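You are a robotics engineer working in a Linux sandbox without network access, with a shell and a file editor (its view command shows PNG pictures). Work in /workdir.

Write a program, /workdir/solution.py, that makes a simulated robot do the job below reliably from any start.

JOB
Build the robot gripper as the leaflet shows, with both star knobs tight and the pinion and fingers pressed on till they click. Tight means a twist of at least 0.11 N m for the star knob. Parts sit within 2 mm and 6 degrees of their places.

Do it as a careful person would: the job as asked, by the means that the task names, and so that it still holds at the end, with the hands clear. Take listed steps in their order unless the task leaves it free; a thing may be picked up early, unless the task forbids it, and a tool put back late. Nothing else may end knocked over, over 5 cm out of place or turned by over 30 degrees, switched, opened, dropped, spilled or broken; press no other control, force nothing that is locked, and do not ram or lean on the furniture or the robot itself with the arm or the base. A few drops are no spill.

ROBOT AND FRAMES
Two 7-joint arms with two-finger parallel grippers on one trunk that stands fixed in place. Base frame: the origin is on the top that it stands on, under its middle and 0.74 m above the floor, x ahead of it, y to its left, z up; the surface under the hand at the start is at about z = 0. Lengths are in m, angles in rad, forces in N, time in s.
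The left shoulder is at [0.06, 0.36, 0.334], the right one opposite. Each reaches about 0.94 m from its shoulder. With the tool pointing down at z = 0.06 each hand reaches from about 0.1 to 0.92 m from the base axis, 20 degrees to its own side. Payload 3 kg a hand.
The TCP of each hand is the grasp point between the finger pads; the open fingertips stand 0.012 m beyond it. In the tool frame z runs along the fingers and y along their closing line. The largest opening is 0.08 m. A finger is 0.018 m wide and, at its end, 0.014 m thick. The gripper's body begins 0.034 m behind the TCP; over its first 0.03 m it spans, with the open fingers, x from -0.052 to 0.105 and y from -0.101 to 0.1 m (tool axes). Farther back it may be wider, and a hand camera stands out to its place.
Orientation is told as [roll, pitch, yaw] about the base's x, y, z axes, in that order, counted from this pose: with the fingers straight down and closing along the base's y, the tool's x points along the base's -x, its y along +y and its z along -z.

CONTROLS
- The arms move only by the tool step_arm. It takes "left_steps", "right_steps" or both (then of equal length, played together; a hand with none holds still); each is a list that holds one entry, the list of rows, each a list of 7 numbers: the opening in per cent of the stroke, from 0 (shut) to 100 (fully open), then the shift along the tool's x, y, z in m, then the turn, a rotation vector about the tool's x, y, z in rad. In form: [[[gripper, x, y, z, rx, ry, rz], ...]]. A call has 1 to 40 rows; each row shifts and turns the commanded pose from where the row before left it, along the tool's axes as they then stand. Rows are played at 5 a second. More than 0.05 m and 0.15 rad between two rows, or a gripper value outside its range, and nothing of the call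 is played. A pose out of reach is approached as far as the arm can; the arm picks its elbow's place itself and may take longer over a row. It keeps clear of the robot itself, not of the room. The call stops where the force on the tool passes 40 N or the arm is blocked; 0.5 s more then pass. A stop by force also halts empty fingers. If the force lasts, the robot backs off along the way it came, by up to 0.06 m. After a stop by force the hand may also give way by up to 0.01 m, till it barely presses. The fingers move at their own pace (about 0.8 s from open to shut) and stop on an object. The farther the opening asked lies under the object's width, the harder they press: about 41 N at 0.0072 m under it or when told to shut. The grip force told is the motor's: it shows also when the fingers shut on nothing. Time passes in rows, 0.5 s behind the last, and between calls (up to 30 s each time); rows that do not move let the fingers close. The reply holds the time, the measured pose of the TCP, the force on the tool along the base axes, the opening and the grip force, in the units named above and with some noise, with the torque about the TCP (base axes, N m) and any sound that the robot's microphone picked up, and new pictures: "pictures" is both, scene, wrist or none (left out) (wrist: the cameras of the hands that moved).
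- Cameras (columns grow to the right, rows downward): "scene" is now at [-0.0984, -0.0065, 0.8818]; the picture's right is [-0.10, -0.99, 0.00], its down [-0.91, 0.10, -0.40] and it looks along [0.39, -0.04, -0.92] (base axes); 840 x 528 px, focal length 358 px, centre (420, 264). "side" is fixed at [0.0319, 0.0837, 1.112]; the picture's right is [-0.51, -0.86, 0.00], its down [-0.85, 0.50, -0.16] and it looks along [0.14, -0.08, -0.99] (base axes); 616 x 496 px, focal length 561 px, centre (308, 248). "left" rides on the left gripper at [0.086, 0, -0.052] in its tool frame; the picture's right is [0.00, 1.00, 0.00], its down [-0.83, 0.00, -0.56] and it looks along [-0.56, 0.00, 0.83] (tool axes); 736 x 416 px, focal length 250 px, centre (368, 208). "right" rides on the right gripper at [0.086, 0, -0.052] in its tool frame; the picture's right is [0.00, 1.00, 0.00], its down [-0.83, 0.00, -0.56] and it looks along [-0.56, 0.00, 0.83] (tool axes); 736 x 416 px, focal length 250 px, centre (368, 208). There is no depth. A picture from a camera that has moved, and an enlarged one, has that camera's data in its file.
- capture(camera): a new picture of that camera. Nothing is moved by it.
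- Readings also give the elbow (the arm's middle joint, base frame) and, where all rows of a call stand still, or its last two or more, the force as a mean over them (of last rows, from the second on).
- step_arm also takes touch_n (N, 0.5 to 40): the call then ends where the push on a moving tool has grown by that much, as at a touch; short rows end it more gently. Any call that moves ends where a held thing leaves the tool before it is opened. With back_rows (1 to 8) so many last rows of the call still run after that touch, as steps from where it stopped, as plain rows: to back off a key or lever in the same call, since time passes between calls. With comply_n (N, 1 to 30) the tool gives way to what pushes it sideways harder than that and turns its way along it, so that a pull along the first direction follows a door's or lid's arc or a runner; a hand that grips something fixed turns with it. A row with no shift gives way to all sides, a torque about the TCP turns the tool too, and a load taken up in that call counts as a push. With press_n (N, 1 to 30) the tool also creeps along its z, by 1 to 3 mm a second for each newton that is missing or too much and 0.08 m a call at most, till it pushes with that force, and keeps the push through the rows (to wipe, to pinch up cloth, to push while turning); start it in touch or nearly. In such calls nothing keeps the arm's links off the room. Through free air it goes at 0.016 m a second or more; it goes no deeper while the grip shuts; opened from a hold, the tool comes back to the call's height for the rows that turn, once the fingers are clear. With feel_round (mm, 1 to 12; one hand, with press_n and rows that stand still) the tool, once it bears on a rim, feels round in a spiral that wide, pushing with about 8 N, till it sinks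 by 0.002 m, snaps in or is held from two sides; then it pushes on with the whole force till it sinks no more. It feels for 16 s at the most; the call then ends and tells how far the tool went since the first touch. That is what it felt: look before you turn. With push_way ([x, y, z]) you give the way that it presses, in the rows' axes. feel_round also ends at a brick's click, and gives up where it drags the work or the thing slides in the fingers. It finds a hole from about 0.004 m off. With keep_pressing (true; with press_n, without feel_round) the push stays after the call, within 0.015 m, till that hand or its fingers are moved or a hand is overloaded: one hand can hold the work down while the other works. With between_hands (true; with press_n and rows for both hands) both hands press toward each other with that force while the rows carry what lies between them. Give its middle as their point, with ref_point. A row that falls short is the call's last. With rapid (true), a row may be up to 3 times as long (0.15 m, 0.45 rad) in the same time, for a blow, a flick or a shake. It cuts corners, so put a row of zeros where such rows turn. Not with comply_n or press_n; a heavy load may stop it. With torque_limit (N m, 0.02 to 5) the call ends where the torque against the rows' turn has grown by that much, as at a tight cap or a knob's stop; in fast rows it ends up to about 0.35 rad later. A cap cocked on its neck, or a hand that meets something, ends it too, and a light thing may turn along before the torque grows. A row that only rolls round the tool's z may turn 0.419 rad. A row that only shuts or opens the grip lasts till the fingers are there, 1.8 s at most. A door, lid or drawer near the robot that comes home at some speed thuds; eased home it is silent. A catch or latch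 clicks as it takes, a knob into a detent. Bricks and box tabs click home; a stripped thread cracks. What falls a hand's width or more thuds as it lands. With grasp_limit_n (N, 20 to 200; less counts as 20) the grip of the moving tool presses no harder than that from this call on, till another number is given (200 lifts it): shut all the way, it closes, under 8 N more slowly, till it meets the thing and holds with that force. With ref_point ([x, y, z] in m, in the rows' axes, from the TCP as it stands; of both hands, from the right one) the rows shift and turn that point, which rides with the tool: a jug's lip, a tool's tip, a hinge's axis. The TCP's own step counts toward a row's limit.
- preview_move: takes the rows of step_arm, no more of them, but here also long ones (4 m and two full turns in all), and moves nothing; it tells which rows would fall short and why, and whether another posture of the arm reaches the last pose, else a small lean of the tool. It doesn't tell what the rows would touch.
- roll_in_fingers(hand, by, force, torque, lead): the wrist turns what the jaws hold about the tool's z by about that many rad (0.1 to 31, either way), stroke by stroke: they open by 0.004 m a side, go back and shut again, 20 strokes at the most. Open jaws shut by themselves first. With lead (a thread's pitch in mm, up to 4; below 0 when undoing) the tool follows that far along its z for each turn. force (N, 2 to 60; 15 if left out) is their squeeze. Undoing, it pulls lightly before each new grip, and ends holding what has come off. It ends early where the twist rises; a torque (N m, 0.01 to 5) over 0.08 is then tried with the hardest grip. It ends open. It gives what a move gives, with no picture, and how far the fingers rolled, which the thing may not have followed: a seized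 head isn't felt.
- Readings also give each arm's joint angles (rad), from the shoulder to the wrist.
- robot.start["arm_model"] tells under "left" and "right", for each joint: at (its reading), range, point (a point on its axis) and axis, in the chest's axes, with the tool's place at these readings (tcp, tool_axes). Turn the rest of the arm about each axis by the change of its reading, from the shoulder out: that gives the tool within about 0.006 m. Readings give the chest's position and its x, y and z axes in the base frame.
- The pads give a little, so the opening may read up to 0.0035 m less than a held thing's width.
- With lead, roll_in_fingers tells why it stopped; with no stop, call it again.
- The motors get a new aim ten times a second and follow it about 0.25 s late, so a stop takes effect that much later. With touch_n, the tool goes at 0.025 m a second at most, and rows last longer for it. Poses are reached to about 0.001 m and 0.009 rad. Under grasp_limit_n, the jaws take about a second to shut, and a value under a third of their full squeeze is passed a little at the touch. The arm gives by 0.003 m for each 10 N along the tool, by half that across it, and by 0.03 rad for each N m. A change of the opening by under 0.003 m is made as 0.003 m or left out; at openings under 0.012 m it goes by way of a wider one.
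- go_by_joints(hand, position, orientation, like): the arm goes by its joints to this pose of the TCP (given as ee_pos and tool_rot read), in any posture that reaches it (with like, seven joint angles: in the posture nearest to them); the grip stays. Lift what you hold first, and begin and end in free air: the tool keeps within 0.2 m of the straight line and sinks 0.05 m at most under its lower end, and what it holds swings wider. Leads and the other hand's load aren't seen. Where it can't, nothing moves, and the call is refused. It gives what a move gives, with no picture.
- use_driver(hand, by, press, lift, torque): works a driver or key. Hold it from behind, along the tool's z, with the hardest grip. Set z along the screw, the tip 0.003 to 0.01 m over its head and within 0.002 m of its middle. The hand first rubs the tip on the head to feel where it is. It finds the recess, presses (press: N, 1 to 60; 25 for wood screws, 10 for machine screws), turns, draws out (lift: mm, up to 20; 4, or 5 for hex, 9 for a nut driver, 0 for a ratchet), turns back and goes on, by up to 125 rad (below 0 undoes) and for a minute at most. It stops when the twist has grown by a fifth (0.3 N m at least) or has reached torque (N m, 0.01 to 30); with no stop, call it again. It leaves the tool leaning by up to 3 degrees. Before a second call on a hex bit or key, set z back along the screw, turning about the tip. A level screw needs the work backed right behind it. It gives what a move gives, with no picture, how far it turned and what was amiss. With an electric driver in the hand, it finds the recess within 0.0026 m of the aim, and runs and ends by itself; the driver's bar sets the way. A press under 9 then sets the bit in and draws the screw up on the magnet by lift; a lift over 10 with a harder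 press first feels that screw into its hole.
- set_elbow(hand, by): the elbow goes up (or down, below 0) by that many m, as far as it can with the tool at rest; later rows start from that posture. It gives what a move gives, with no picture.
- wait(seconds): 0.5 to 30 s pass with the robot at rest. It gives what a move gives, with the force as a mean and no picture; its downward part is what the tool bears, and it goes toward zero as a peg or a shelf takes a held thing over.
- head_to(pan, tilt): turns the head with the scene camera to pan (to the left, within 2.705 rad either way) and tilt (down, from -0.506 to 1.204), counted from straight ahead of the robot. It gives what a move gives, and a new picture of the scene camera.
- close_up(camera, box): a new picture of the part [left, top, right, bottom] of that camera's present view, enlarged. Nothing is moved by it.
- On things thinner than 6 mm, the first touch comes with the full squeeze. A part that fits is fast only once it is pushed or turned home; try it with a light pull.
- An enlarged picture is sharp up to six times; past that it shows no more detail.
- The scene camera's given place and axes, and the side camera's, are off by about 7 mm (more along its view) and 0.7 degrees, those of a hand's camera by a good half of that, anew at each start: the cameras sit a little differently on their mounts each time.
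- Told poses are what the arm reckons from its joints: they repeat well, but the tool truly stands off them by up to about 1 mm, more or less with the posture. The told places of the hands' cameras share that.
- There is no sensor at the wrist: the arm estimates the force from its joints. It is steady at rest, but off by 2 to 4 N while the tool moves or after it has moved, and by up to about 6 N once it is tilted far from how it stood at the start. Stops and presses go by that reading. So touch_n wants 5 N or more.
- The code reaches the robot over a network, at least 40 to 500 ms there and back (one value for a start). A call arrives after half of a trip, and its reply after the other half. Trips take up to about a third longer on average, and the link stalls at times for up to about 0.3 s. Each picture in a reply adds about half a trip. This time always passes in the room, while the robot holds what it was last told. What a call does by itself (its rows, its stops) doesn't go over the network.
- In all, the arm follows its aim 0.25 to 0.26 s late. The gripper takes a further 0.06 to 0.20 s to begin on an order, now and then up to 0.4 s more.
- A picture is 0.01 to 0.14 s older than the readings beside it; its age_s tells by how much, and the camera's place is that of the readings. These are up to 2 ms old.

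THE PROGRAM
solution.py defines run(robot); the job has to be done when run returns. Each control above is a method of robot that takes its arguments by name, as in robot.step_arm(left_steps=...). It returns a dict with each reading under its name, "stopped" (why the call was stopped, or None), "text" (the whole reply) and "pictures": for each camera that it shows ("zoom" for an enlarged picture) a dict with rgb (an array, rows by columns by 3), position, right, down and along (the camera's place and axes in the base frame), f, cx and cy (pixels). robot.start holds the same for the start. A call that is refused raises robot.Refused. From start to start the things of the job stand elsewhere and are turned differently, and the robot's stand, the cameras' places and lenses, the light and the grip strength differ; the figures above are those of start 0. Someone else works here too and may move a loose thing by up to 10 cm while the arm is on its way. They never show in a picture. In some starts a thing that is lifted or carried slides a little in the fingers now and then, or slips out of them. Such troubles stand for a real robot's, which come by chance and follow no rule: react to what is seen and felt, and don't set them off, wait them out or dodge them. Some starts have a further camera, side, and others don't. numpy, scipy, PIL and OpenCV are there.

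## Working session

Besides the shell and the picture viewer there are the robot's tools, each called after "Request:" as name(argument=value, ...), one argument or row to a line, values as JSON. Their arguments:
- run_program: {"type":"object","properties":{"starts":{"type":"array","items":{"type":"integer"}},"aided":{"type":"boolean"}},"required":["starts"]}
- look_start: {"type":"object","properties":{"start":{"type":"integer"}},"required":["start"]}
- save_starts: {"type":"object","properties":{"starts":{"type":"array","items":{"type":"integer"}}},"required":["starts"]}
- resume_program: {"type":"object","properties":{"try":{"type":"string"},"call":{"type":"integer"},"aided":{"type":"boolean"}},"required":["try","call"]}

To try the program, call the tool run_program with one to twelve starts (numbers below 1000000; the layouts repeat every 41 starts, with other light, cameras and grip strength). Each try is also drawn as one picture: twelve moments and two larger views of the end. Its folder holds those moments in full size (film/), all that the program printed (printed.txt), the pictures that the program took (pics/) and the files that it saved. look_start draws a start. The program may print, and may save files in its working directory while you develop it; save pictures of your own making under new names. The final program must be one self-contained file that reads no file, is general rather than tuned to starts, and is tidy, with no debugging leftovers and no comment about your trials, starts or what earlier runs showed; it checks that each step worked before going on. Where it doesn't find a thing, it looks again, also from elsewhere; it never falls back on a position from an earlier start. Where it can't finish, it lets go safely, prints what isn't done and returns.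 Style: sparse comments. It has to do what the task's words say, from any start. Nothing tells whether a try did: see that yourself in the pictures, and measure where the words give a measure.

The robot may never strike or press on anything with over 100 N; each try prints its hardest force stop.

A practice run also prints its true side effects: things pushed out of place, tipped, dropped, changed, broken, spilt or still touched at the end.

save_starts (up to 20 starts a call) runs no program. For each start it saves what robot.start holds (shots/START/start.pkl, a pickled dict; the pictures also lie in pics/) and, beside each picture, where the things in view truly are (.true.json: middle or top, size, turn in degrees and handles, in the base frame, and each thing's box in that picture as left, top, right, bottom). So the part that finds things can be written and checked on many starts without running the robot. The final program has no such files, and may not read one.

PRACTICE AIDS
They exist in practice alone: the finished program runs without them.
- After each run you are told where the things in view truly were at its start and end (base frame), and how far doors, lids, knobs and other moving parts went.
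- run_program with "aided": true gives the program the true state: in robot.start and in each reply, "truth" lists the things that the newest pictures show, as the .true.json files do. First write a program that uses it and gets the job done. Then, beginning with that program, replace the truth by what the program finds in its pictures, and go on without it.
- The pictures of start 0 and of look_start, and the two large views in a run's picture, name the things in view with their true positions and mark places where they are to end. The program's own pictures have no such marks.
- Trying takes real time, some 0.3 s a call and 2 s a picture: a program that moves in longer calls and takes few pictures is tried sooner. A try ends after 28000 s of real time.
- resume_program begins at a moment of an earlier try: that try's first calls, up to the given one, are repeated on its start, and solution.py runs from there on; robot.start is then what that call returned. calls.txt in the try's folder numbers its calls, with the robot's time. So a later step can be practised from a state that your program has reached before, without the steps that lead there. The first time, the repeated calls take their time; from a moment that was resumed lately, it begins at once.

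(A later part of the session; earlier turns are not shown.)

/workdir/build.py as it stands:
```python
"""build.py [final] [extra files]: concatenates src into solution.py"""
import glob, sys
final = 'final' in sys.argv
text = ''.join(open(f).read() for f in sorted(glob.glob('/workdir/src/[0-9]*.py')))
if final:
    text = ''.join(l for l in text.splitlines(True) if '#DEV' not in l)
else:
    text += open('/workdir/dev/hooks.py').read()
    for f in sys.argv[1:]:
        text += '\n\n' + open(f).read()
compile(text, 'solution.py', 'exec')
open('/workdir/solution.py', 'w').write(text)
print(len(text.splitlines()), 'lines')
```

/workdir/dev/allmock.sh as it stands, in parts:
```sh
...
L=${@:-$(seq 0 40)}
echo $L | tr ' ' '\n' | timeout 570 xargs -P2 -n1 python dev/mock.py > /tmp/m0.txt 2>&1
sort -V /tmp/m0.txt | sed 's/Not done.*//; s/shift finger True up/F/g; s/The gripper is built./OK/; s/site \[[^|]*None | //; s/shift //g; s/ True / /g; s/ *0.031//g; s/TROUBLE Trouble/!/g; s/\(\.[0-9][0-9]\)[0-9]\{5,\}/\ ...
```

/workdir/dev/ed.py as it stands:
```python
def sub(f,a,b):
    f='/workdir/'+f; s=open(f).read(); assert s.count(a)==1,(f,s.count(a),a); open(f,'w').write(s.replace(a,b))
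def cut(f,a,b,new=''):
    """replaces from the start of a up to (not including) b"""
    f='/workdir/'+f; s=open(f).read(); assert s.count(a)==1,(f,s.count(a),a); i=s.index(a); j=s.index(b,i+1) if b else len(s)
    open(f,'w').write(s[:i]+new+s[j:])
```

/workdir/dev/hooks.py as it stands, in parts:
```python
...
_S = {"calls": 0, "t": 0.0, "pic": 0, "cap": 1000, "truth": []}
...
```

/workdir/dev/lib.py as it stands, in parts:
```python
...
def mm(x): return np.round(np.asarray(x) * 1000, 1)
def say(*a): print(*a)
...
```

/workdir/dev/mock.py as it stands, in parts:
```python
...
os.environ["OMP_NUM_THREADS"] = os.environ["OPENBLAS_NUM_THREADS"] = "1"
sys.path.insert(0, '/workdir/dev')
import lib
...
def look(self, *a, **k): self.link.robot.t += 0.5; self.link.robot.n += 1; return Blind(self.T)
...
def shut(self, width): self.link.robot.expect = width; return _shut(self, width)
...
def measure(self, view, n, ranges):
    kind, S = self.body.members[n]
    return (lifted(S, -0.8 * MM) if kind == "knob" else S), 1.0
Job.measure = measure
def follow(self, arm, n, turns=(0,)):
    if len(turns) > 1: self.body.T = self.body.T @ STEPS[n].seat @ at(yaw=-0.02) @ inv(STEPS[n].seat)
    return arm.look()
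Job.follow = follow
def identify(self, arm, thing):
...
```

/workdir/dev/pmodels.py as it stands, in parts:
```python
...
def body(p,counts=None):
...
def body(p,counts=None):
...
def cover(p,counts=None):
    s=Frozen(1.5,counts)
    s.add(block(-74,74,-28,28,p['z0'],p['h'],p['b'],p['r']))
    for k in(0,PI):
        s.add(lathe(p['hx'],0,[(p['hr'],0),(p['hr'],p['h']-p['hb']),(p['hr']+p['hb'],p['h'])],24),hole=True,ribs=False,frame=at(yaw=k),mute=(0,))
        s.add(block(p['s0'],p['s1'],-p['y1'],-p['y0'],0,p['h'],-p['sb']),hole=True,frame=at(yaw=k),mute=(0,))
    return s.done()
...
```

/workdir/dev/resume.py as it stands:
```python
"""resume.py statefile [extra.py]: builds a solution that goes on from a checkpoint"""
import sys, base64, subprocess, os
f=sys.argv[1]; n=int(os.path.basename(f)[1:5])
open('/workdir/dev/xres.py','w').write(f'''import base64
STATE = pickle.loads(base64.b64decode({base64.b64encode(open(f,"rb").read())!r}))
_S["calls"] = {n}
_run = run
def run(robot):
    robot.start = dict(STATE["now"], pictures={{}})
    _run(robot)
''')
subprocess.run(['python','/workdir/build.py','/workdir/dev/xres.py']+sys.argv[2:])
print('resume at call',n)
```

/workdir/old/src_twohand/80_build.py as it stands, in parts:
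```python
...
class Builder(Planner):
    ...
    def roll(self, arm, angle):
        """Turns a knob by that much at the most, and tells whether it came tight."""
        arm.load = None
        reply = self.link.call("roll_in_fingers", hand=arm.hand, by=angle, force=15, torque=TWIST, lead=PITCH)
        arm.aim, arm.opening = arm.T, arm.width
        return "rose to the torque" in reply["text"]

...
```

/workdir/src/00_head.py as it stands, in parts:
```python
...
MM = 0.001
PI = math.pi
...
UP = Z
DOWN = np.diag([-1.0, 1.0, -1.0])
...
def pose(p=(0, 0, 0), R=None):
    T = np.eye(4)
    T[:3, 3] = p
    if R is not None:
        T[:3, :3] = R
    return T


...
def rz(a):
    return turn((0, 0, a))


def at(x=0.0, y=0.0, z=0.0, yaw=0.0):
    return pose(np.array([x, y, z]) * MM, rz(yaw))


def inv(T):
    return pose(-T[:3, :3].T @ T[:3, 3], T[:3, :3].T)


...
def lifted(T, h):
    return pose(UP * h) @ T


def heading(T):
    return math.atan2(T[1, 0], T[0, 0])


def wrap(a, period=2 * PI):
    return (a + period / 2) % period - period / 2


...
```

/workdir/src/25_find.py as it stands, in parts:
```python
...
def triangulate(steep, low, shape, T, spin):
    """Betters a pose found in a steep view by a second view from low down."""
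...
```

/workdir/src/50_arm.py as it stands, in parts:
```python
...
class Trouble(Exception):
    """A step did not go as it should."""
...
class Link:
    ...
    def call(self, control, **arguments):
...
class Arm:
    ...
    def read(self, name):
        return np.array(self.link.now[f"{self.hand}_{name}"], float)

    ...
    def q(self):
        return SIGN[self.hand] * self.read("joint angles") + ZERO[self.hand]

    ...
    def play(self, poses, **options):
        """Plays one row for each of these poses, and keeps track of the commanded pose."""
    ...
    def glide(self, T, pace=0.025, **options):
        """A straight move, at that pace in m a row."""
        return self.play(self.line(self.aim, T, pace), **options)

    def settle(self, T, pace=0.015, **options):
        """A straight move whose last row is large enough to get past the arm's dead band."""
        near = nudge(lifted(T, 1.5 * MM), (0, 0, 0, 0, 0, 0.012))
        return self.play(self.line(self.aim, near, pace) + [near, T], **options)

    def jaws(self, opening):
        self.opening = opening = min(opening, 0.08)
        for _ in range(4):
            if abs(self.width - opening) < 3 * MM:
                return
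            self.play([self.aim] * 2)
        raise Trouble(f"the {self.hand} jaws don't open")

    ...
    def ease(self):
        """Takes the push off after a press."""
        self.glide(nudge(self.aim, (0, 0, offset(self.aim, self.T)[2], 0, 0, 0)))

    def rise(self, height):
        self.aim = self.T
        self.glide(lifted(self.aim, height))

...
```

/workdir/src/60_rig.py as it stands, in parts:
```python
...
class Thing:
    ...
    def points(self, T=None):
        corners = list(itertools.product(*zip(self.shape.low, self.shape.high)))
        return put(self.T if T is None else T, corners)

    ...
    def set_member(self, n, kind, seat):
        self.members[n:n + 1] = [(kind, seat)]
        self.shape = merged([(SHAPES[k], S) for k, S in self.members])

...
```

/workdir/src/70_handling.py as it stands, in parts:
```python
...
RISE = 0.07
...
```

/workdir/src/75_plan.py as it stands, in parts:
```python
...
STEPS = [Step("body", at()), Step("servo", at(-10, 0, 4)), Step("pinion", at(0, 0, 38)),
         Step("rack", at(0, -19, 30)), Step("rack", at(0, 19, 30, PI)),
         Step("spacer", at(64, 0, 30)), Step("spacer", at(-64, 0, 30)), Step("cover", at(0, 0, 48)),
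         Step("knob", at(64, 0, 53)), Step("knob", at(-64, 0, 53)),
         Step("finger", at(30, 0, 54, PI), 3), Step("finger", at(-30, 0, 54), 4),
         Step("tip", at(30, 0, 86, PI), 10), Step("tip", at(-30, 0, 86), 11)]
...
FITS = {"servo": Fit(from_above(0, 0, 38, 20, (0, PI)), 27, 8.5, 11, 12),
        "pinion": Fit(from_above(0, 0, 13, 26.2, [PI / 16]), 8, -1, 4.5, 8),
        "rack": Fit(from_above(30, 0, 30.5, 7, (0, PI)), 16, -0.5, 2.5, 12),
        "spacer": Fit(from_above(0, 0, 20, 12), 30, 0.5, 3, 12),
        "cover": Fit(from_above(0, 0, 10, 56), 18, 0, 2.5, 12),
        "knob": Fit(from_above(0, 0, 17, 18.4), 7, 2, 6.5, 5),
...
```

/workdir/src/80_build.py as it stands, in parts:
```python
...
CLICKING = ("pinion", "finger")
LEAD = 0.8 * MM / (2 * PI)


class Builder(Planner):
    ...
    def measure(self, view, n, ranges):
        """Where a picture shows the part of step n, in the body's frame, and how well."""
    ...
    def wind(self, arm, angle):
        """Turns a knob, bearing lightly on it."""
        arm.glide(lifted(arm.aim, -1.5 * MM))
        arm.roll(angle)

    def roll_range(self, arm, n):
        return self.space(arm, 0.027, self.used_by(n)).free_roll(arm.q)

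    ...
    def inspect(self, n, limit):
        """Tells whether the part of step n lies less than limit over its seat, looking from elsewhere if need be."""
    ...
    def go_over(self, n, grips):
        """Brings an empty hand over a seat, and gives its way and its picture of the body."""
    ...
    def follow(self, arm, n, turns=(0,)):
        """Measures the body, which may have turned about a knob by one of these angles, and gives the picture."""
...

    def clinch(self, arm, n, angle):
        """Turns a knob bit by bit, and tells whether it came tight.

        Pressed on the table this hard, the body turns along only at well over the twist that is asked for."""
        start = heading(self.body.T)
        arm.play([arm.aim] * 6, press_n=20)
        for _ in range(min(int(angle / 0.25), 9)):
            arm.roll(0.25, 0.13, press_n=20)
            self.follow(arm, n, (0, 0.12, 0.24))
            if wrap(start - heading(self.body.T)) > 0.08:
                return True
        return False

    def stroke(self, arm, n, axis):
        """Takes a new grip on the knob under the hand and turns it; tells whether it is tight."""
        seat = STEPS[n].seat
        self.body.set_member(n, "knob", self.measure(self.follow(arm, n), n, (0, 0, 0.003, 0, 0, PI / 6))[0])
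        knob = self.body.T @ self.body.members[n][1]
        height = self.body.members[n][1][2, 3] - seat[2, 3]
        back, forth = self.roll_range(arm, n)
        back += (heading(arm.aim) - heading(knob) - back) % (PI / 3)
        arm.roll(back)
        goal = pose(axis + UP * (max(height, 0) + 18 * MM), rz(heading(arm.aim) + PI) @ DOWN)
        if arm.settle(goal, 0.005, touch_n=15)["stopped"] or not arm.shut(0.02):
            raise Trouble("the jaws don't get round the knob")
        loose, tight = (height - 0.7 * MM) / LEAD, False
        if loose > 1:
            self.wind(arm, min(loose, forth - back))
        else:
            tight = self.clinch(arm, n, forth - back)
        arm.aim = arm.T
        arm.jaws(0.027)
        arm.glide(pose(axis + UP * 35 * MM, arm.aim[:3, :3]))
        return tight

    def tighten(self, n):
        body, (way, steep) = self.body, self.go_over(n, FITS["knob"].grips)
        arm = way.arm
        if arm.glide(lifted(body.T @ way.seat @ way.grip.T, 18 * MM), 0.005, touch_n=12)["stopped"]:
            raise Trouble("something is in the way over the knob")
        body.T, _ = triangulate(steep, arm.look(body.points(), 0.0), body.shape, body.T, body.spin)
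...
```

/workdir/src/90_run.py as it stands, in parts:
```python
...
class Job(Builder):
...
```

```bash
cd /workdir && grep -n "follow\|## \|member knob" runs/025_start9/log.txt | cut -c1-260 | sed -n 1,90p; ls runs/024_start9/*.state runs/024_start5/*.state runs/024_start25/*.state | grep -i "knob"
```

```text
1:[207 t0] ## tightening a knob
7:[213 t371]   follow 0.41 [ 0.2 -0.3  0.   0.   0.  -0.6] tcp [-0.5 -0.5 36. ] q7 -2.55 [-0.3 -1.7  0.7] [ 0.14 -0.04  0.25] 0.0264 [(0.03, -84.0), (0.064, 40.0)]
8:[213 t371]   member knob 0.47 [  0.    0.    3.6   0.    0.  598.4]
16:[221 t386]   follow 0.44 [ -0.3  -0.5   0.    0.    0.  -17.5] tcp [-0.4  1.3 34.1] q7 2.19 [-0.7 -2.1  0.3] [ 0.07 -0.03 -0.07] 0.0267 [(0.03, -85.0), (0.063, 122.0)]
17:[221 t386]   member knob 0.44 [   0.     0.     3.3    0.     0.  1020.4]
25:[229 t401]   follow 0.45 [1.3 1.1 0.  0.  0.  6.5] tcp [-1.4 -1.5 33.3] q7 2.58 [-1.1 -1.4 -0.9] [ 0.02 -0.11  0.17] 0.0267 [(0.03, -84.0), (0.062, -148.0)]
26:[229 t401]   member knob 0.32 [   0.     0.     2.6    0.     0.  1440.2]
34:[237 t416]   follow 0.46 [ -1.1  -1.2   0.    0.    0.  -56.2] tcp [-0.7  1.4 34.2] q7 2.65 [-1.  -1.6  0. ] [ 0.06 -0.16  0.05] 0.0264 [(0.03, -87.0), (0.062, -89.0)]
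35:[237 t416]   member knob 0.47 [   0.     0.     1.9    0.     0.  1554.9]
43:[245 t430]   follow 0.41 [-0.1  1.1  0.   0.   0.  -1. ] tcp [ 0.2 -0.2 34.9] q7 2.72 [-1.2 -1.4 -0.9] [ 0.03 -0.08  0.03] 0.0267 [(0.03, -88.0), (0.061, 21.0)]
44:[245 t430]   member knob 0.42 [   0.     0.     1.3    0.     0.  1375.2]
52:[253 t445]   follow 0.43 [  0.2  -0.9   0.    0.    0.  -19.7] tcp [-1.1  1.6 34.3] q7 2.14 [-0.4 -1.5  0.4] [ 0.1   0.05 -0.1 ] 0.0267 [(0.03, -88.0), (0.061, 118.0)]
70:[262 t463]   follow 0.4 [ 0.  -0.2  0.   0.   0.  -0.2] tcp [ 0.3  0.4 34.9] q7 -2.54 [-0.3 -2.8  0.4] [ 0.2  -0.08  0.22] 0.0267 [(0.03, -88.0), (0.061, 118.0)]
71:[262 t463]   member knob 0.44 [  0.    0.    0.7   0.    0.  983.6]
77:[268 t474]   follow 0.32 [ 0.6  1.6  0.   0.   0.  21.5] tcp [-0.2 -0.4 17.2] q7 -2.28 [-2.5  2.6 17.4] [0.25 0.   0.27] 0.0183 [(0.03, -88.0), (0.061, 104.0)]
79:[270 t476]   follow 0.3 [  0.2  -1.1   0.    0.    0.  -10.3] tcp [-0.2  0.8 17.1] q7 -2.06 [-2.9  2.6 19.7] [ 0.13 -0.13  0.17] 0.0183 [(0.03, -88.0), (0.061, 90.0)]
81:[272 t479]   follow 0.33 [ 0.  -0.1  0.   0.   0.  -0.5] tcp [ 0.4  0.9 16.3] q7 -1.86 [-2.9  3.2 20.4] [ 0.26 -0.14  0.24] 0.0183 [(0.03, -88.0), (0.061, 76.0)]
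83:[274 t482]   follow 0.38 [0.1 0.2 0.  0.  0.  2. ] tcp [ 0.2  0.9 15.4] q7 -1.64 [-3.   1.8 17.9] [ 0.13 -0.08  0.12] 0.0183 [(0.03, -88.0), (0.061, 63.0)]
85:[276 t485]   follow 0.37 [-0.2  0.3  0.   0.   0.   2. ] tcp [ 0.8  0.8 14.1] q7 -1.42 [-2.7 -2.6 17.4] [ 0.27 -0.24  0.1 ] 0.0183 [(0.03, -88.0), (0.06, 50.0)]
87:[278 t488]   follow 0.38 [0.1 0.1 0.  0.  0.  1.1] tcp [ 0.9  0.5 13.9] q7 -1.21 [-2.1  0.  21.2] [0.08 0.14 0.07] 0.0183 [(0.03, -88.0), (0.06, 36.0)]
89:[280 t490]   follow 0.41 [-0.1 -0.   0.   0.   0.  -0.1] tcp [ 1.2  0.4 13.9] q7 -0.99 [-0.4 -2.1 19.6] [0.15 0.4  0.2 ] 0.0183 [(0.03, -88.0), (0.06, 22.0)]
91:[282 t493]   follow 0.38 [0.2 0.6 0.  0.  0.  4.8] tcp [ 1.  -0.4 13.8] q7 -0.77 [-3.9 -0.3 18.9] [-0.1   0.23  0.11] 0.0183 [(0.03, -88.0), (0.06, 7.0)]
93:[284 t496]   follow 0.44 [ 0.7 -0.5  0.   0.   0.  -3.2] tcp [ 0.3 -0.1 13.7] q7 -0.55 [-3.9 -0.6 18.7] [0.11 0.01 0.19] 0.0183 [(0.03, -88.0), (0.06, -7.0)]
96:[287 t500]   follow 0.42 [0.1 0.2 0.  0.  0.  0.6] tcp [-3.9 -1.3 28. ] q7 -0.51 [-0.5 -2.  -0.1] [ 0.29 -0.06 -0.12] 0.0273 [(0.03, -88.0), (0.06, -7.0)]
97:[287 t500]   member knob 0.47 [  0.   -0.    0.    0.    0.  897.2]
103:[293 t510]   follow 0.33 [ -2.5  -1.1   0.    0.    0.  -12.6] tcp [-0.6  0.4 12.6] q7 -2.26 [-2.9  1.1 19.4] [0.32 0.13 0.11] 0.0186 [(0.03, -88.0), (0.06, -22.0)]
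105:[295 t513]   follow 0.33 [-0.  -0.3  0.   0.   0.  -1.3] tcp [-0.4  0.7 12.4] q7 -2.05 [-4.5  1.9 22.3] [0.41 0.14 0.04] 0.0186 [(0.03, -88.0), (0.06, -37.0)]
119:[304 t524]   follow 0.41 [ 0.1 -0.2  0.   0.   0.  -0.3] tcp [-0.3  0.4 34.9] q7 -2.53 [-0.5 -1.4  0.4] [0.05 0.02 0.31] 0.0267 [(0.03, -88.0), (0.06, -40.0)]
120:[304 t524]   member knob 0.57 [   0.     0.     0.4    0.     0.  1365.6]
131:[310 t535]   follow 0.35 [-0.3  0.2  0.   0.   0.  -2.9] tcp [ 0.6  0.9 16.1] q7 -1.68 [-1.1  1.2 17.9] [ 0.23 -0.12  0.08] 0.0186 [(0.03, -88.0), (0.06, -56.0)]
134:[312 t537]   follow 0.33 [1.  0.2 0.  0.  0.  2. ] tcp [ 0.   0.7 15.6] q7 -1.46 [-0.9  2.2 18.9] [0.21 0.07 0.17] 0.0186 [(0.03, -88.0), (0.06, -71.0)]
137:[314 t540]   follow 0.33 [-0.2 -0.1  0.   0.   0.   0.7] tcp [ 0.6  0.7 14.8] q7 -1.24 [-4.4  1.1 18.7] [ 0.15 -0.06  0.26] 0.0186 [(0.03, -88.0), (0.06, -86.0)]
140:[316 t543]   follow 0.34 [-0.1  0.5  0.   0.   0.  -1.3] tcp [ 0.7  0.3 13.8] q7 -1.03 [-3.6  1.6 18.8] [-0.15 -0.17  0.08] 0.0186 [(0.03, -88.0), (0.06, -100.0)]
143:[318 t545]   follow 0.38 [-0.1 -0.3  0.   0.   0.  -0.3] tcp [ 0.9  0.3 13.7] q7 -0.81 [-4.6  0.1 21.7] [0.12 0.11 0.07] 0.0186 [(0.03, -88.0), (0.06, -115.0)]
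146:[320 t548]   follow 0.45 [0.4 0.  0.  0.  0.  2. ] tcp [ 0.6  0.1 13.7] q7 -0.6 [-3.8  0.  20.5] [ 0.19 -0.07  0.23] 0.0186 [(0.03, -88.0), (0.06, -129.0)]
149:[322 t550]   follow 0.43 [-0.4  0.3  0.   0.   0.   2.6] tcp [ 0.8 -0.6 13.6] q7 -0.38 [-4.1  0.  19.4] [ 0.09  0.15 -0.05] 0.0186 [(0.03, -88.0), (0.06, -143.0)]
152:[324 t553]   follow 0.43 [-0.3  0.   0.   0.   0.  -1.6] tcp [ 1.  -0.8 13.6] q7 -0.16 [-4.3 -1.2 20.4] [0.36 0.05 0.13] 0.0186 [(0.03, -88.0), (0.06, -158.0)]
155:[326 t556]   follow 0.38 [ 0.2  0.4  0.   0.   0.  12. ] tcp [ 0.7 -1.3 13.5] q7 0.06 [-6.4  2.7 20.4] [ 0.18 -0.01  0.15] 0.0186 [(0.03, -88.0), (0.06, -172.0)]
160:[329 t560]   follow 0.41 [ 0.   0.   0.   0.   0.  -4.2] tcp [-2.1  0.2 27.4] q7 0.11 [-1.5 -2.  -0.7] [ 0.08 -0.18  0.15] 0.0267 [(0.03, -88.0), (0.06, -172.0)]
161:[329 t560]   member knob 0.49 [   0.   -0.    0.    0.    0. 1142.]
172:[335 t570]   follow 0.32 [-0.5  0.9  0.   0.   0.  -0.5] tcp [-0.7 -0.4 12.3] q7 -1.53 [ 0.5  3.8 19.2] [0.26 0.18 0.22] 0.0188 [(0.03, -88.0), (0.06, 175.0)]
175:[337 t572]   follow 0.39 [  0.1  -0.3   0.    0.    0.  -48.2] tcp [-0.4 -0.1 12.3] q7 -1.31 [-1.   0.5 19.4] [0.18 0.11 0.28] 0.0188 [(0.03, -91.0), (0.06, 161.0)]
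178:[339 t575]   follow 0.34 [  1.5  -0.2   0.    0.    0.  -49.4] tcp [-1.5  0.2 12.3] q7 -1.1 [-1.5  1.6 19. ] [ 0.14 -0.01  0.29] 0.0188 [(0.03, -92.0), (0.06, 147.0)]
183:[342 t579]   follow 0.35 [-0.6  0.1  0.   0.   0.   4.1] tcp [-1.9 -2.8 27.3] q7 -1.05 [-0.1 -2.6  0.4] [ 0.17 -0.01  0.02] 0.0267 [(0.03, -93.0), (0.06, 147.0)]
184:[342 t579]   member knob 0.51 [   0.    -0.    -0.1    0.     0.  1551.8]
195:[348 t588]   follow 0.31 [-1.7  0.   0.   0.   0.   1. ] tcp [-0.5 -2.  12.6] q7 -1.81 [-1.9  6.1 19.6] [ 0.27 -0.28  0.04] 0.0188 [(0.031, -93.0), (0.06, 132.0)]
198:[350 t591]   follow 0.35 [  1.8  -0.2   0.    0.    0.  -98.6] tcp [-1.5 -1.7 12.4] q7 -1.59 [-1.8  3.2 20.2] [ 0.51 -0.17  0.21] 0.0188 [(0.03, -99.0), (0.06, 117.0)]
203:[353 t595]   follow 0.31 [ 0.6 -0.1  0.   0.   0.  -3.6] tcp [-2.  -2.4 27.6] q7 -1.55 [-0.3 -2.  -0.2] [ 0.14 -0.01 -0.01] 0.0267 [(0.03, -99.0), (0.06, 116.0)]
204:[353 t595]   member knob 0.3 [   0.    -0.    -0.1    0.     0.  1944.6]
215:[359 t604]   follow 0.36 [-2.4 -0.6  0.   0.   0.  -7. ] tcp [ 0.3 -1.9 12.9] q7 -2.09 [-3.8  8.2 20.5] [ 0.62 -0.04  0.15] 0.0186 [(0.03, -99.0), (0.06, 101.0)]
218:[361 t606]   follow 0.32 [ 1.5  0.1  0.   0.   0.  30.3] tcp [-0.1 -1.5 12.7] q7 -1.86 [-5.2  5.4 19.7] [ 0.22 -0.11  0.15] 0.0188 [(0.031, -97.0), (0.06, 87.0)]
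221:[363 t609]   follow 0.36 [0.1 0.  0.  0.  0.  5.1] tcp [-0.8 -1.2 12.4] q7 -1.65 [-4.4  5.  19.8] [ 0.41 -0.23  0.12] 0.0186 [(0.03, -97.0), (0.06, 72.0)]
224:[365 t611]   follow 0.35 [  0.4   0.    0.    0.    0.  -14.3] tcp [-1.3 -1.1 12.2] q7 -1.43 [-2.4  5.2 21.2] [ 0.33 -0.18  0.16] 0.0186 [(0.03, -98.0), (0.06, 57.0)]
227:[367 t614]   follow 0.33 [   2.    -0.     0.     0.     0.  -123.2] tcp [-1.5 -1.2 12.2] q7 -1.23 [-1.3 -0.3 16.4] [0.37 0.01 0.25] 0.0186 [(0.03, -105.0), (0.06, 43.0)]
232:[370 t618]   follow 0.34 [-0.3 -0.1  0.   0.   0.  -1.6] tcp [-4.1 -1.9 28.5] q7 -1.16 [-0.5 -3.1 -0.9] [ 0.21  0.   -0.08] 0.0267 [(0.03, -105.0), (0.06, 43.0)]
233:[370 t618]   member knob 0.54 [   0.    -0.    -0.2    0.     0.  2090.9]
247:[379 t630]   follow 0.36 [0.2 0.1 0.  0.  0.  0. ] tcp [-0.5  0.4 35.6] q7 -2.32 [-0.8 -1.6  0.4] [-0.12 -0.14  0.13] 0.0267 [(0.03, -106.0), (0.06, 43.0)]
248:[379 t630]   member knob 0.37 [   0.     0.    -0.6    0.     0.  2085.3]
259:[385 t640]   follow 0.29 [0.6 0.2 0.  0.  0.  0.1] tcp [-0.2  0.8 18.4] q7 -2.13 [-2.2  2.9 21.6] [0.3  0.06 0.18] 0.0183 [(0.031, -105.0), (0.06, 29.0)]
262:[387 t643]   follow 0.21 [-0.   0.4  0.   0.   0.   8.3] tcp [-0.4  0.4 18.3] q7 -1.91 [-2.4  2.7 20.6] [ 0.22 -0.08  0.14] 0.0183 [(0.03, -105.0), (0.06, 15.0)]
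265:[389 t646]   follow 0.29 [-0.5 -0.9  0.   0.   0.  -5. ] tcp [ 0.2  1.4 18.3] q7 -1.68 [-4.5  3.1 22.1] [ 0.07 -0.06  0.12] 0.0183 [(0.03, -105.0), (0.06, 1.0)]
268:[391 t648]   follow 0.31 [ 1.2  0.4  0.   0.   0.  -0.9] tcp [-0.6  1.1 18.2] q7 -1.47 [-2.   2.2 22.9] [ 0.16 -0.21  0.1 ] 0.0183 [(0.03, -105.0), (0.06, -14.0)]
271:[393 t651]   follow 0.36 [-0.5  0.4  0.   0.   0.   1.2] tcp [-0.1  0.7 18.2] q7 -1.24 [-3.9  2.5 21.6] [-0.01  0.16  0.16] 0.0183 [(0.03, -105.0), (0.06, -28.0)]
274:[395 t654]   follow 0.34 [-1.4  0.   0.   0.   0.  -0.3] tcp [ 1.4  0.7 18.1] q7 -1.03 [-2.  -0.3 22.1] [0.03 0.01 0.16] 0.0183 [(0.03, -105.0), (0.06, -42.0)]
277:[397 t657]   follow 0.41 [ 0.1 -0.1  0.   0.   0.  -0.9] tcp [ 1.3  0.6 18.1] q7 -0.81 [-2.4  1.6 20.8] [0.03 0.09 0.21] 0.0183 [(0.03, -105.0), (0.06, -56.0)]
280:[399 t660]   follow 0.29 [0.9 1.1 0.  0.  0.  5.5] tcp [ 0.4 -0.4 18.1] q7 -0.6 [-4.2 -0.7 20.5] [0.   0.02 0.19] 0.0183 [(0.03, -106.0), (0.059, -70.0)]
283:[401 t662]   follow 0.28 [-0.3  0.7  0.   0.   0.   4.9] tcp [ 0.8 -1.2 18.1] q7 -0.37 [-3.8  0.  20.4] [ 0.1  -0.21  0.38] 0.0183 [(0.03, -106.0), (0.059, -83.0)]
288:[404 t667]   follow 0.28 [ 0.3 -0.6  0.   0.   0.  -5.9] tcp [-2.2 -2.  27.4] q7 -0.34 [-0.8 -2.   0.5] [ 0.17 -0.17  0.04] 0.0273 [(0.03, -106.0), (0.059, -83.0)]
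289:[404 t667]   member knob 0.29 [   0.    -0.    -1.     0.     0.  2091.7]
300:[410 t676]   follow 0.33 [ -1.3  -2.3   0.    0.    0.  -79.1] tcp [-0.4  0.3 11.2] q7 -2.17 [-4.4  2.4 19.2] [ 0.5  -0.07  0.34] 0.0186 [(0.03, -110.0), (0.059, -97.0)]
303:[412 t679]   follow 0.3 [  0.9  -0.    0.    0.    0.  -49.7] tcp [-1.1  0.2 11.2] q7 -1.95 [-3.7  1.9 21.5] [ 0.29 -0.03  0.58] 0.0186 [(0.03, -113.0), (0.059, -111.0)]
308:[415 t684]   follow 0.3 [ 0.8 -0.4  0.   0.   0.  -1.5] tcp [-1.7  0.5 27.3] q7 -1.9 [ 0.2 -2.4  0.5] [0.06 0.13 0.12] 0.0267 [(0.03, -113.0), (0.059, -111.0)]
309:[415 t684]   member knob 0.27 [   0.    -0.    -0.9    0.     0.  2391.1]
320:[421 t693]   follow 0.36 [  -0.8    0.7    0.     0.     0.  -140.5] tcp [-0.8  0.3 11.1] q7 -2.31 [-4.   3.8 19.8] [ 0.19 -0.01  0.39] 0.0186 [(0.03, -121.0), (0.059, -123.0)]
325:[424 t697]   follow 0.41 [-0.1 -0.3  0.   0.   0.  -5.4] tcp [-0.  -0.2 27.8] q7 -2.27 [ 0.4 -1.9  0. ] [ 0.14 -0.1   0.01] 0.0267 [(0.03, -121.0), (0.059, -124.0)]
326:[424 t697]   member knob 0.47 [   0.    -0.    -1.1    0.     0.  2566.6]
337:[430 t706]   follow 0.4 [ 0.3  0.4  0.   0.   0.  -8.1] tcp [ 0.1 -0.6 11.2] q7 -2.35 [-4.1  2.5 21.2] [ 0.51 -0.2   0.44] 0.0188 [(0.03, -121.0), (0.059, -136.0)]
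340:[432 t709]   follow 0.39 [   0.6   -0.2    0.     0.     0.  -207.9] tcp [ 0.1 -0.3 11.1] q7 -2.13 [-5.2  0.9 19.9] [0.52 0.09 0.43] 0.0188 [(0.03, -133.0), (0.059, -150.0)]
345:[435 t714]   follow 0.4 [-0.  -0.3  0.   0.   0.   0.8] tcp [-2.3 -0.2 28.3] q7 -2.07 [-1.6 -1.8 -0.1] [ 0.12 -0.17  0.02] 0.0267 [(0.03, -133.0), (0.059, -150.0)]
346:[435 t714]   member knob 0.42 [   0.    -0.    -1.1    0.     0.  2324.3]
357:[441 t723]   follow 0.37 [-0.9 -0.9  0.   0.   0.  -5.9] tcp [-0.8  1.6 10.9] q7 -1.95 [-4.8  1.2 18. ] [0.36 0.13 0.42] 0.0188 [(0.03, -134.0), (0.059, -163.0)]
360:[443 t726]   follow 0.38 [ -0.1   0.3   0.    0.    0.  -12.2] tcp [-0.5  1.3 10.9] q7 -1.73 [-4.7  2.2 22.3] [ 0.28 -0.23  0.57] 0.0188 [(0.03, -134.0), (0.059, -176.0)]
363:[445 t728]   follow 0.35 [ -0.1  -0.1   0.    0.    0.  -79.3] tcp [-0.1  1.2 11.1] q7 -1.52 [-3.6  1.1 18.7] [ 0.27 -0.16  0.51] 0.0186 [(0.03, -139.0), (0.059, 172.0)]
368:[448 t734]   follow 0.31 [ 1.3 -0.2  0.   0.   0.  -0.6] tcp [-2.1  1.2 27.7] q7 -1.46 [-0.9 -1.6 -0.1] [-0.04 -0.16 -0.03] 0.0267 [(0.03, -139.0), (0.059, 172.0)]
383:[455 t750]   follow 0.35 [-0.8 -0.6  0.   0.   0.   1.8] tcp [-1.1  1.7 27.4] q7 -1.46 [-1.1 -1.5 -0.2] [-0.05 -0.17 -0.02] 0.0267 [(0.03, -139.0), (0.059, 172.0)]
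runs/024_start25/c0297_knob.state
runs/024_start25/c0317_knob.state
runs/024_start25/c0415_knob.state
runs/024_start25/c0436_knob.state
runs/024_start5/c0297_knob.state
runs/024_start5/c0317_knob.state
runs/024_start5/c0414_knob.state
runs/024_start5/c0434_knob.state
runs/024_start9/c0185_knob.state
runs/024_start9/c0205_knob.state
runs/024_start9/c0294_knob.state
runs/024_start9/c0328_knob.state
```

```bash
cd /workdir && cat > /tmp/e.py <<'EOF'
import sys; sys.path.insert(0,'/workdir/dev')
from ed import *
cut('src/80_build.py', '    def clinch(self, arm, n, angle):', None, '''    def clinch(self, arm, n, angle):
        """Turns a knob bit by bit, and tells whether it came tight.

        Pressed on the table this hard, the body turns along only at about twice the twist that is asked for.
        That holds as long as the fingertips stay clear of the cover."""
        arm.play([arm.aim] * 5, press_n=BEARING)
        self.follow(arm, n)
        for _ in range(int(angle / 0.26)):
            before = heading(self.body.T)
            arm.roll(0.26, 0.14, press_n=BEARING)
            self.follow(arm, n, (0, 0.13, 0.26))
            if (inv(self.body.T @ STEPS[n].seat) @ arm.T)[2, 3] < 14.5 * MM:
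                break
            if wrap(before - heading(self.body.T)) > 0.12 or arm.width > arm.gripped + 1.3 * MM:
                return True
        return False

    def stroke(self, arm, n, axis, ceiling):
        """Takes a new grip on the knob under the hand and turns it.

        Gives the height over its seat under which the knob now has to be, or None once it is tight."""
        seat, arm.aim = STEPS[n].seat, arm.T
        self.body.set_member(n, "knob", self.measure(self.follow(arm, n), n, (0, 0, 0.003, 0, 0, PI / 6))[0])
        knob = self.body.T @ self.body.members[n][1]
        height = self.body.members[n][1][2, 3] - seat[2, 3]
        back, forth = self.roll_range(arm, n)
        back += (heading(arm.aim) - heading(knob) - back) % (PI / 3)
        arm.roll(back)
        goal = pose(axis + UP * (max(height, 0) + 18 * MM), rz(heading(arm.aim) + PI) @ DOWN)
        if arm.settle(goal, 0.005, touch_n=15)["stopped"] or not arm.shut(0.02):
            raise Trouble("the jaws don't get round the knob")
        height = min(height, ceiling)
        free = min((height - 0.3 * MM) / LEAD, forth - back)
        if free > 1:
            self.wind(arm, free)
            ceiling = height - free * LEAD + 0.3 * MM
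        else:
            ceiling = None if self.clinch(arm, n, forth - back) else height
            arm.ease()
        arm.jaws(0.027)
        arm.glide(pose(axis + UP * 35 * MM, arm.aim[:3, :3]))
        return ceiling

    def tighten(self, n):
        body, (way, steep) = self.body, self.go_over(n, FITS["knob"].grips)
        arm, ceiling = way.arm, 8 * MM
        if arm.glide(lifted(body.T @ way.seat @ way.grip.T, 18 * MM), 0.005, touch_n=12)["stopped"]:
            raise Trouble("something is in the way over the knob")
        body.T, _ = triangulate(steep, arm.look(body.points(), 0.0), body.shape, body.T, body.spin)
        axis = (body.T @ way.seat)[:3, 3]
        for _ in range(40):
            ceiling = self.stroke(arm, n, axis, ceiling)
            if ceiling is None:
                break
        arm.rise(RISE - 0.015)
        if ceiling is not None or not self.inspect(n, 1.0 * MM):
            raise Trouble("the knob doesn't come down tight on the cover")
''')
sub('src/80_build.py', 'LEAD = 0.8 * MM / (2 * PI)\n', 'LEAD = 0.8 * MM / (2 * PI)\nBEARING = 15\n')
sub('dev/mock.py', "if len(turns) > 1: self.body.T = self.body.T @ STEPS[n].seat @ at(yaw=-0.02) @ inv(STEPS[n].seat)",
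 "if len(turns) > 1:\n        self.inc = getattr(self, 'inc', 0) + 1\n        if self.inc % 30 == 0: self.body.T = self.body.T @ STEPS[n].seat @ at(yaw=-0.25) @ inv(STEPS[n].seat)")
sub('dev/mock.py', "return (lifted(S, -0.8 * MM) if kind == \"knob\" else S), 1.0", "return (lifted(S, -0.8 * MM) if kind == \"knob\" and S[2, 3] > 0.0525 else S), 1.0")
EOF
python /tmp/e.py && cat > dev/x8.py <<'EOF'
_S["cap"] = 3000
_clinch = Job.clinch
def rel(arm, job):
    arm.look(job.body.points(), 0.0)
    return [(t["name"][:9], t["centre"][2], t["yaw"]) for t in _S["truth"] if t["name"] in ("star knob", "gripper body") and t["centre"][2] > 0.02]
def clinch(self, arm, n, angle):
    r = _clinch(self, arm, n, angle)
    if r:
        say("TIGHT", rel(arm, self), arm.width)
        for force in (15, 15, 24, 24):
            if arm.q[6] > 2.6: break
            arm.play([arm.aim] * 6, press_n=force)
            arm.roll(0.13, 0.07, press_n=force)
            self.follow(arm, n, (0, 0.13))
            tq = []
            for _ in range(6):
                self.link.call("wait", seconds=0.5); tq.append(arm.read("ft_torque")[2])
            say("  more", force, rel(arm, self), arm.width, mm((inv(self.body.T @ STEPS[n].seat) @ arm.T)[2, 3]), np.round(np.mean(tq), 2), np.round(np.std(tq), 2))
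    return r
Job.clinch = clinch
_tasks = resumed
def resumed(job, tasks): return _tasks(job, tasks)[:3]
EOF
python build.py && cat dev/lib.py | head -20; python dev/mock.py 9 5; python dev/resume.py runs/024_start5/c0317_knob.state dev/x8.py
```

```text
2237 lines
import glob, sys
sys.path.insert(0,'/workdir/dev')
for _f in sorted(glob.glob('/workdir/src/[0-9]*.py')):
    exec(compile(open(_f).read(),_f,'exec'))
from util import load
def draw(view, items, scale=1.0, flip=True, others=None):
    im=cv2.resize(view.rgb[...,::-1].copy(),None,fx=scale,fy=scale,interpolation=cv2.INTER_CUBIC)
    for k,(shape,T) in enumerate(items):
        oth=[o for o in items if o[1] is not T] if others is None else others
        idx,uv,n,w=view.edges(shape,T,margin=0)
        for p in (uv+0.5)*scale-0.5:
            cv2.circle(im,(int(round(p[0]*16)),int(round(p[1]*16))),14,[(0,255,0),(255,0,255),(255,255,0),(0,255,255)][k%4],-1,cv2.LINE_AA,4)
    return im[::-1,::-1].copy() if flip else im
def sheet(ims,cols,out):
    h=max(i.shape[0] for i in ims); w=max(i.shape[1] for i in ims)
    M=np.zeros(((len(ims)+cols-1)//cols*h,cols*w,3),np.uint8)
    for k,i in enumerate(ims): M[k//cols*h:k//cols*h+i.shape[0],k%cols*w:k%cols*w+i.shape[1]]=i
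    cv2.imwrite(out,M)
np.set_printoptions(precision=3,suppress=True,linewidth=160)
def note(*a): print(*a)
L9 calls 544 t 800 short 0 cpu 19 | site [0.243 0.012 0.031] -1.38 1.2346151611313498 | shift finger True up [0.36 0.21] 6s | shift finger True up [ 0.24 -0.19] 5s | The gripper is built.
L5 calls 552 t 815 short 0 cpu 21 | site [0.392 0.094 0.031] 0.17 1.012676600613032 | shift rack True  [0.38 0.34] 2s | shift finger True up [0.34 0.29] 5s | shift finger True up [ 0.27 -0.06] 6s | The gripper is built.
2270 lines
resume at call 317
```

Request:
resume_program(
  try="024_start5",
  call=317,
  aided=true,
)

```text
start 5: the program ran to its end; ended at 989 s after 396 calls; force stops 0; side effects: none; picture: runs/027_start5/film.png
truly, at the start (base frame, m): gripper body middle [0.392, 0.094, 0.03], turned 10.0 degrees; servo middle [0.124, 0.032, 0.021], turned 54.0 degrees; slotted cover middle [0.435, -0.049, 0.015], turned -93.0 degrees; toothed rack middle [0.095, 0.195, 0.018], turned 14.0 degrees; spacer middle [0.499, -0.044, 0.009], turned 56.0 degrees; finger tip middle [0.222, -0.195, 0.014], turned 82.0 degrees; toothed rack middle [0.222, 0.128, 0.018], turned 91.0 degrees; spacer middle [0.311, 0.433, 0.009], turned -151.0 degrees; finger tip middle [0.263, 0.052, 0.014], turned -60.0 degrees; pinion middle [0.423, 0.199, 0.004], turned -36.0 degrees; star knob middle [0.122, -0.091, 0.007], turned 69.0 degrees; gripper finger middle [0.302, 0.2, 0.007], turned -157.0 degrees; star knob middle [0.299, -0.051, 0.007], turned -109.0 degrees; gripper finger middle [0.194, -0.01, 0.007], turned 118.0 degrees; leaflet middle [0.624, 0.15, 0.133], turned -90.0 degrees; carton of orange filament middle [0.46, -0.326, 0.105],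 turned -85.0 degrees
truly, at the end (base frame, m): gripper body middle [0.387, 0.135, 0.03], turned -73.0 degrees; servo middle [0.384, 0.144, 0.025], turned -73.0 degrees; slotted cover middle [0.387, 0.135, 0.05], turned 107.0 degrees; toothed rack middle [0.403, 0.14, 0.048], turned 107.0 degrees; spacer middle [0.368, 0.196, 0.039], turned -62.0 degrees; finger tip middle [0.222, -0.195, 0.014], turned 82.0 degrees; toothed rack middle [0.371, 0.13, 0.048], turned -74.0 degrees; spacer middle [0.405, 0.073, 0.039], turned -70.0 degrees; finger tip middle [0.263, 0.052, 0.014], turned -60.0 degrees; pinion middle [0.387, 0.135, 0.044], turned -141.0 degrees; star knob middle [0.368, 0.196, 0.059], turned -72.0 degrees; gripper finger middle [0.302, 0.2, 0.007], turned -157.0 degrees; star knob middle [0.406, 0.074, 0.059], turned -11.0 degrees; gripper finger middle [0.194, -0.01, 0.007], turned 118.0 degrees; thumb nut middle [0.3, 0.66, 0.007], turned -90.0 degrees; thumb nut middle [0.24, 0.66, 0.007], turned -90.0 degrees
[381] TROUBLE Trouble('the body was lost from sight') 
[405] TIGHT [('gripper b', 0.03, -33.0), ('star knob', 0.059, 30.0)] 0.0186
[415]   more 15 [('gripper b', 0.03, -38.0), ('star knob', 0.059, 24.0)] 0.0186 15.0 0.2 0.01
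[425]   more 15 [('gripper b', 0.03, -45.0), ('star knob', 0.059, 17.0)] 0.0186 14.9 0.06 0.01
[435]   more 24 [('gripper b', 0.03, -45.0), ('star knob', 0.059, 17.0)] 0.0186 13.6 0.02 0.01
[445]   more 24 [('gripper b', 0.03, -46.0), ('star knob', 0.059, 16.0)] 0.0183 13.2 0.39 0.02
[533] TROUBLE Trouble("the jaws don't get round the knob") 
[562] TROUBLE Trouble("the jaws don't get round the knob") 
[600] TROUBLE Trouble("the jaws don't get round the knob") 
[665] TIGHT [('gripper b', 0.03, -66.0), ('star knob', 0.059, -65.0), ('star knob', 0.059, -4.0)] 0.0186
[675]   more 15 [('gripper b', 0.03, -71.0), ('star knob', 0.059, -70.0), ('star knob', 0.059, -9.0)] 0.0183 16.9 0.11 0.01
[685]   more 15 [('gripper b', 0.03, -72.0), ('star knob', 0.059, -71.0), ('star knob', 0.059, -9.0)] 0.0186 16.2 0.13 0.02
[695]   more 24 [('gripper b', 0.03, -72.0), ('star knob', 0.059, -71.0), ('star knob', 0.059, -10.0)] 0.0186 14.7 0.14 0.02
[705]   more 24 [('gripper b', 0.03, -73.0), ('star knob', 0.059, -73.0), ('star knob', 0.06, -11.0)] 0.0183 14.0 0.04 0.0
The gripper is built.
```

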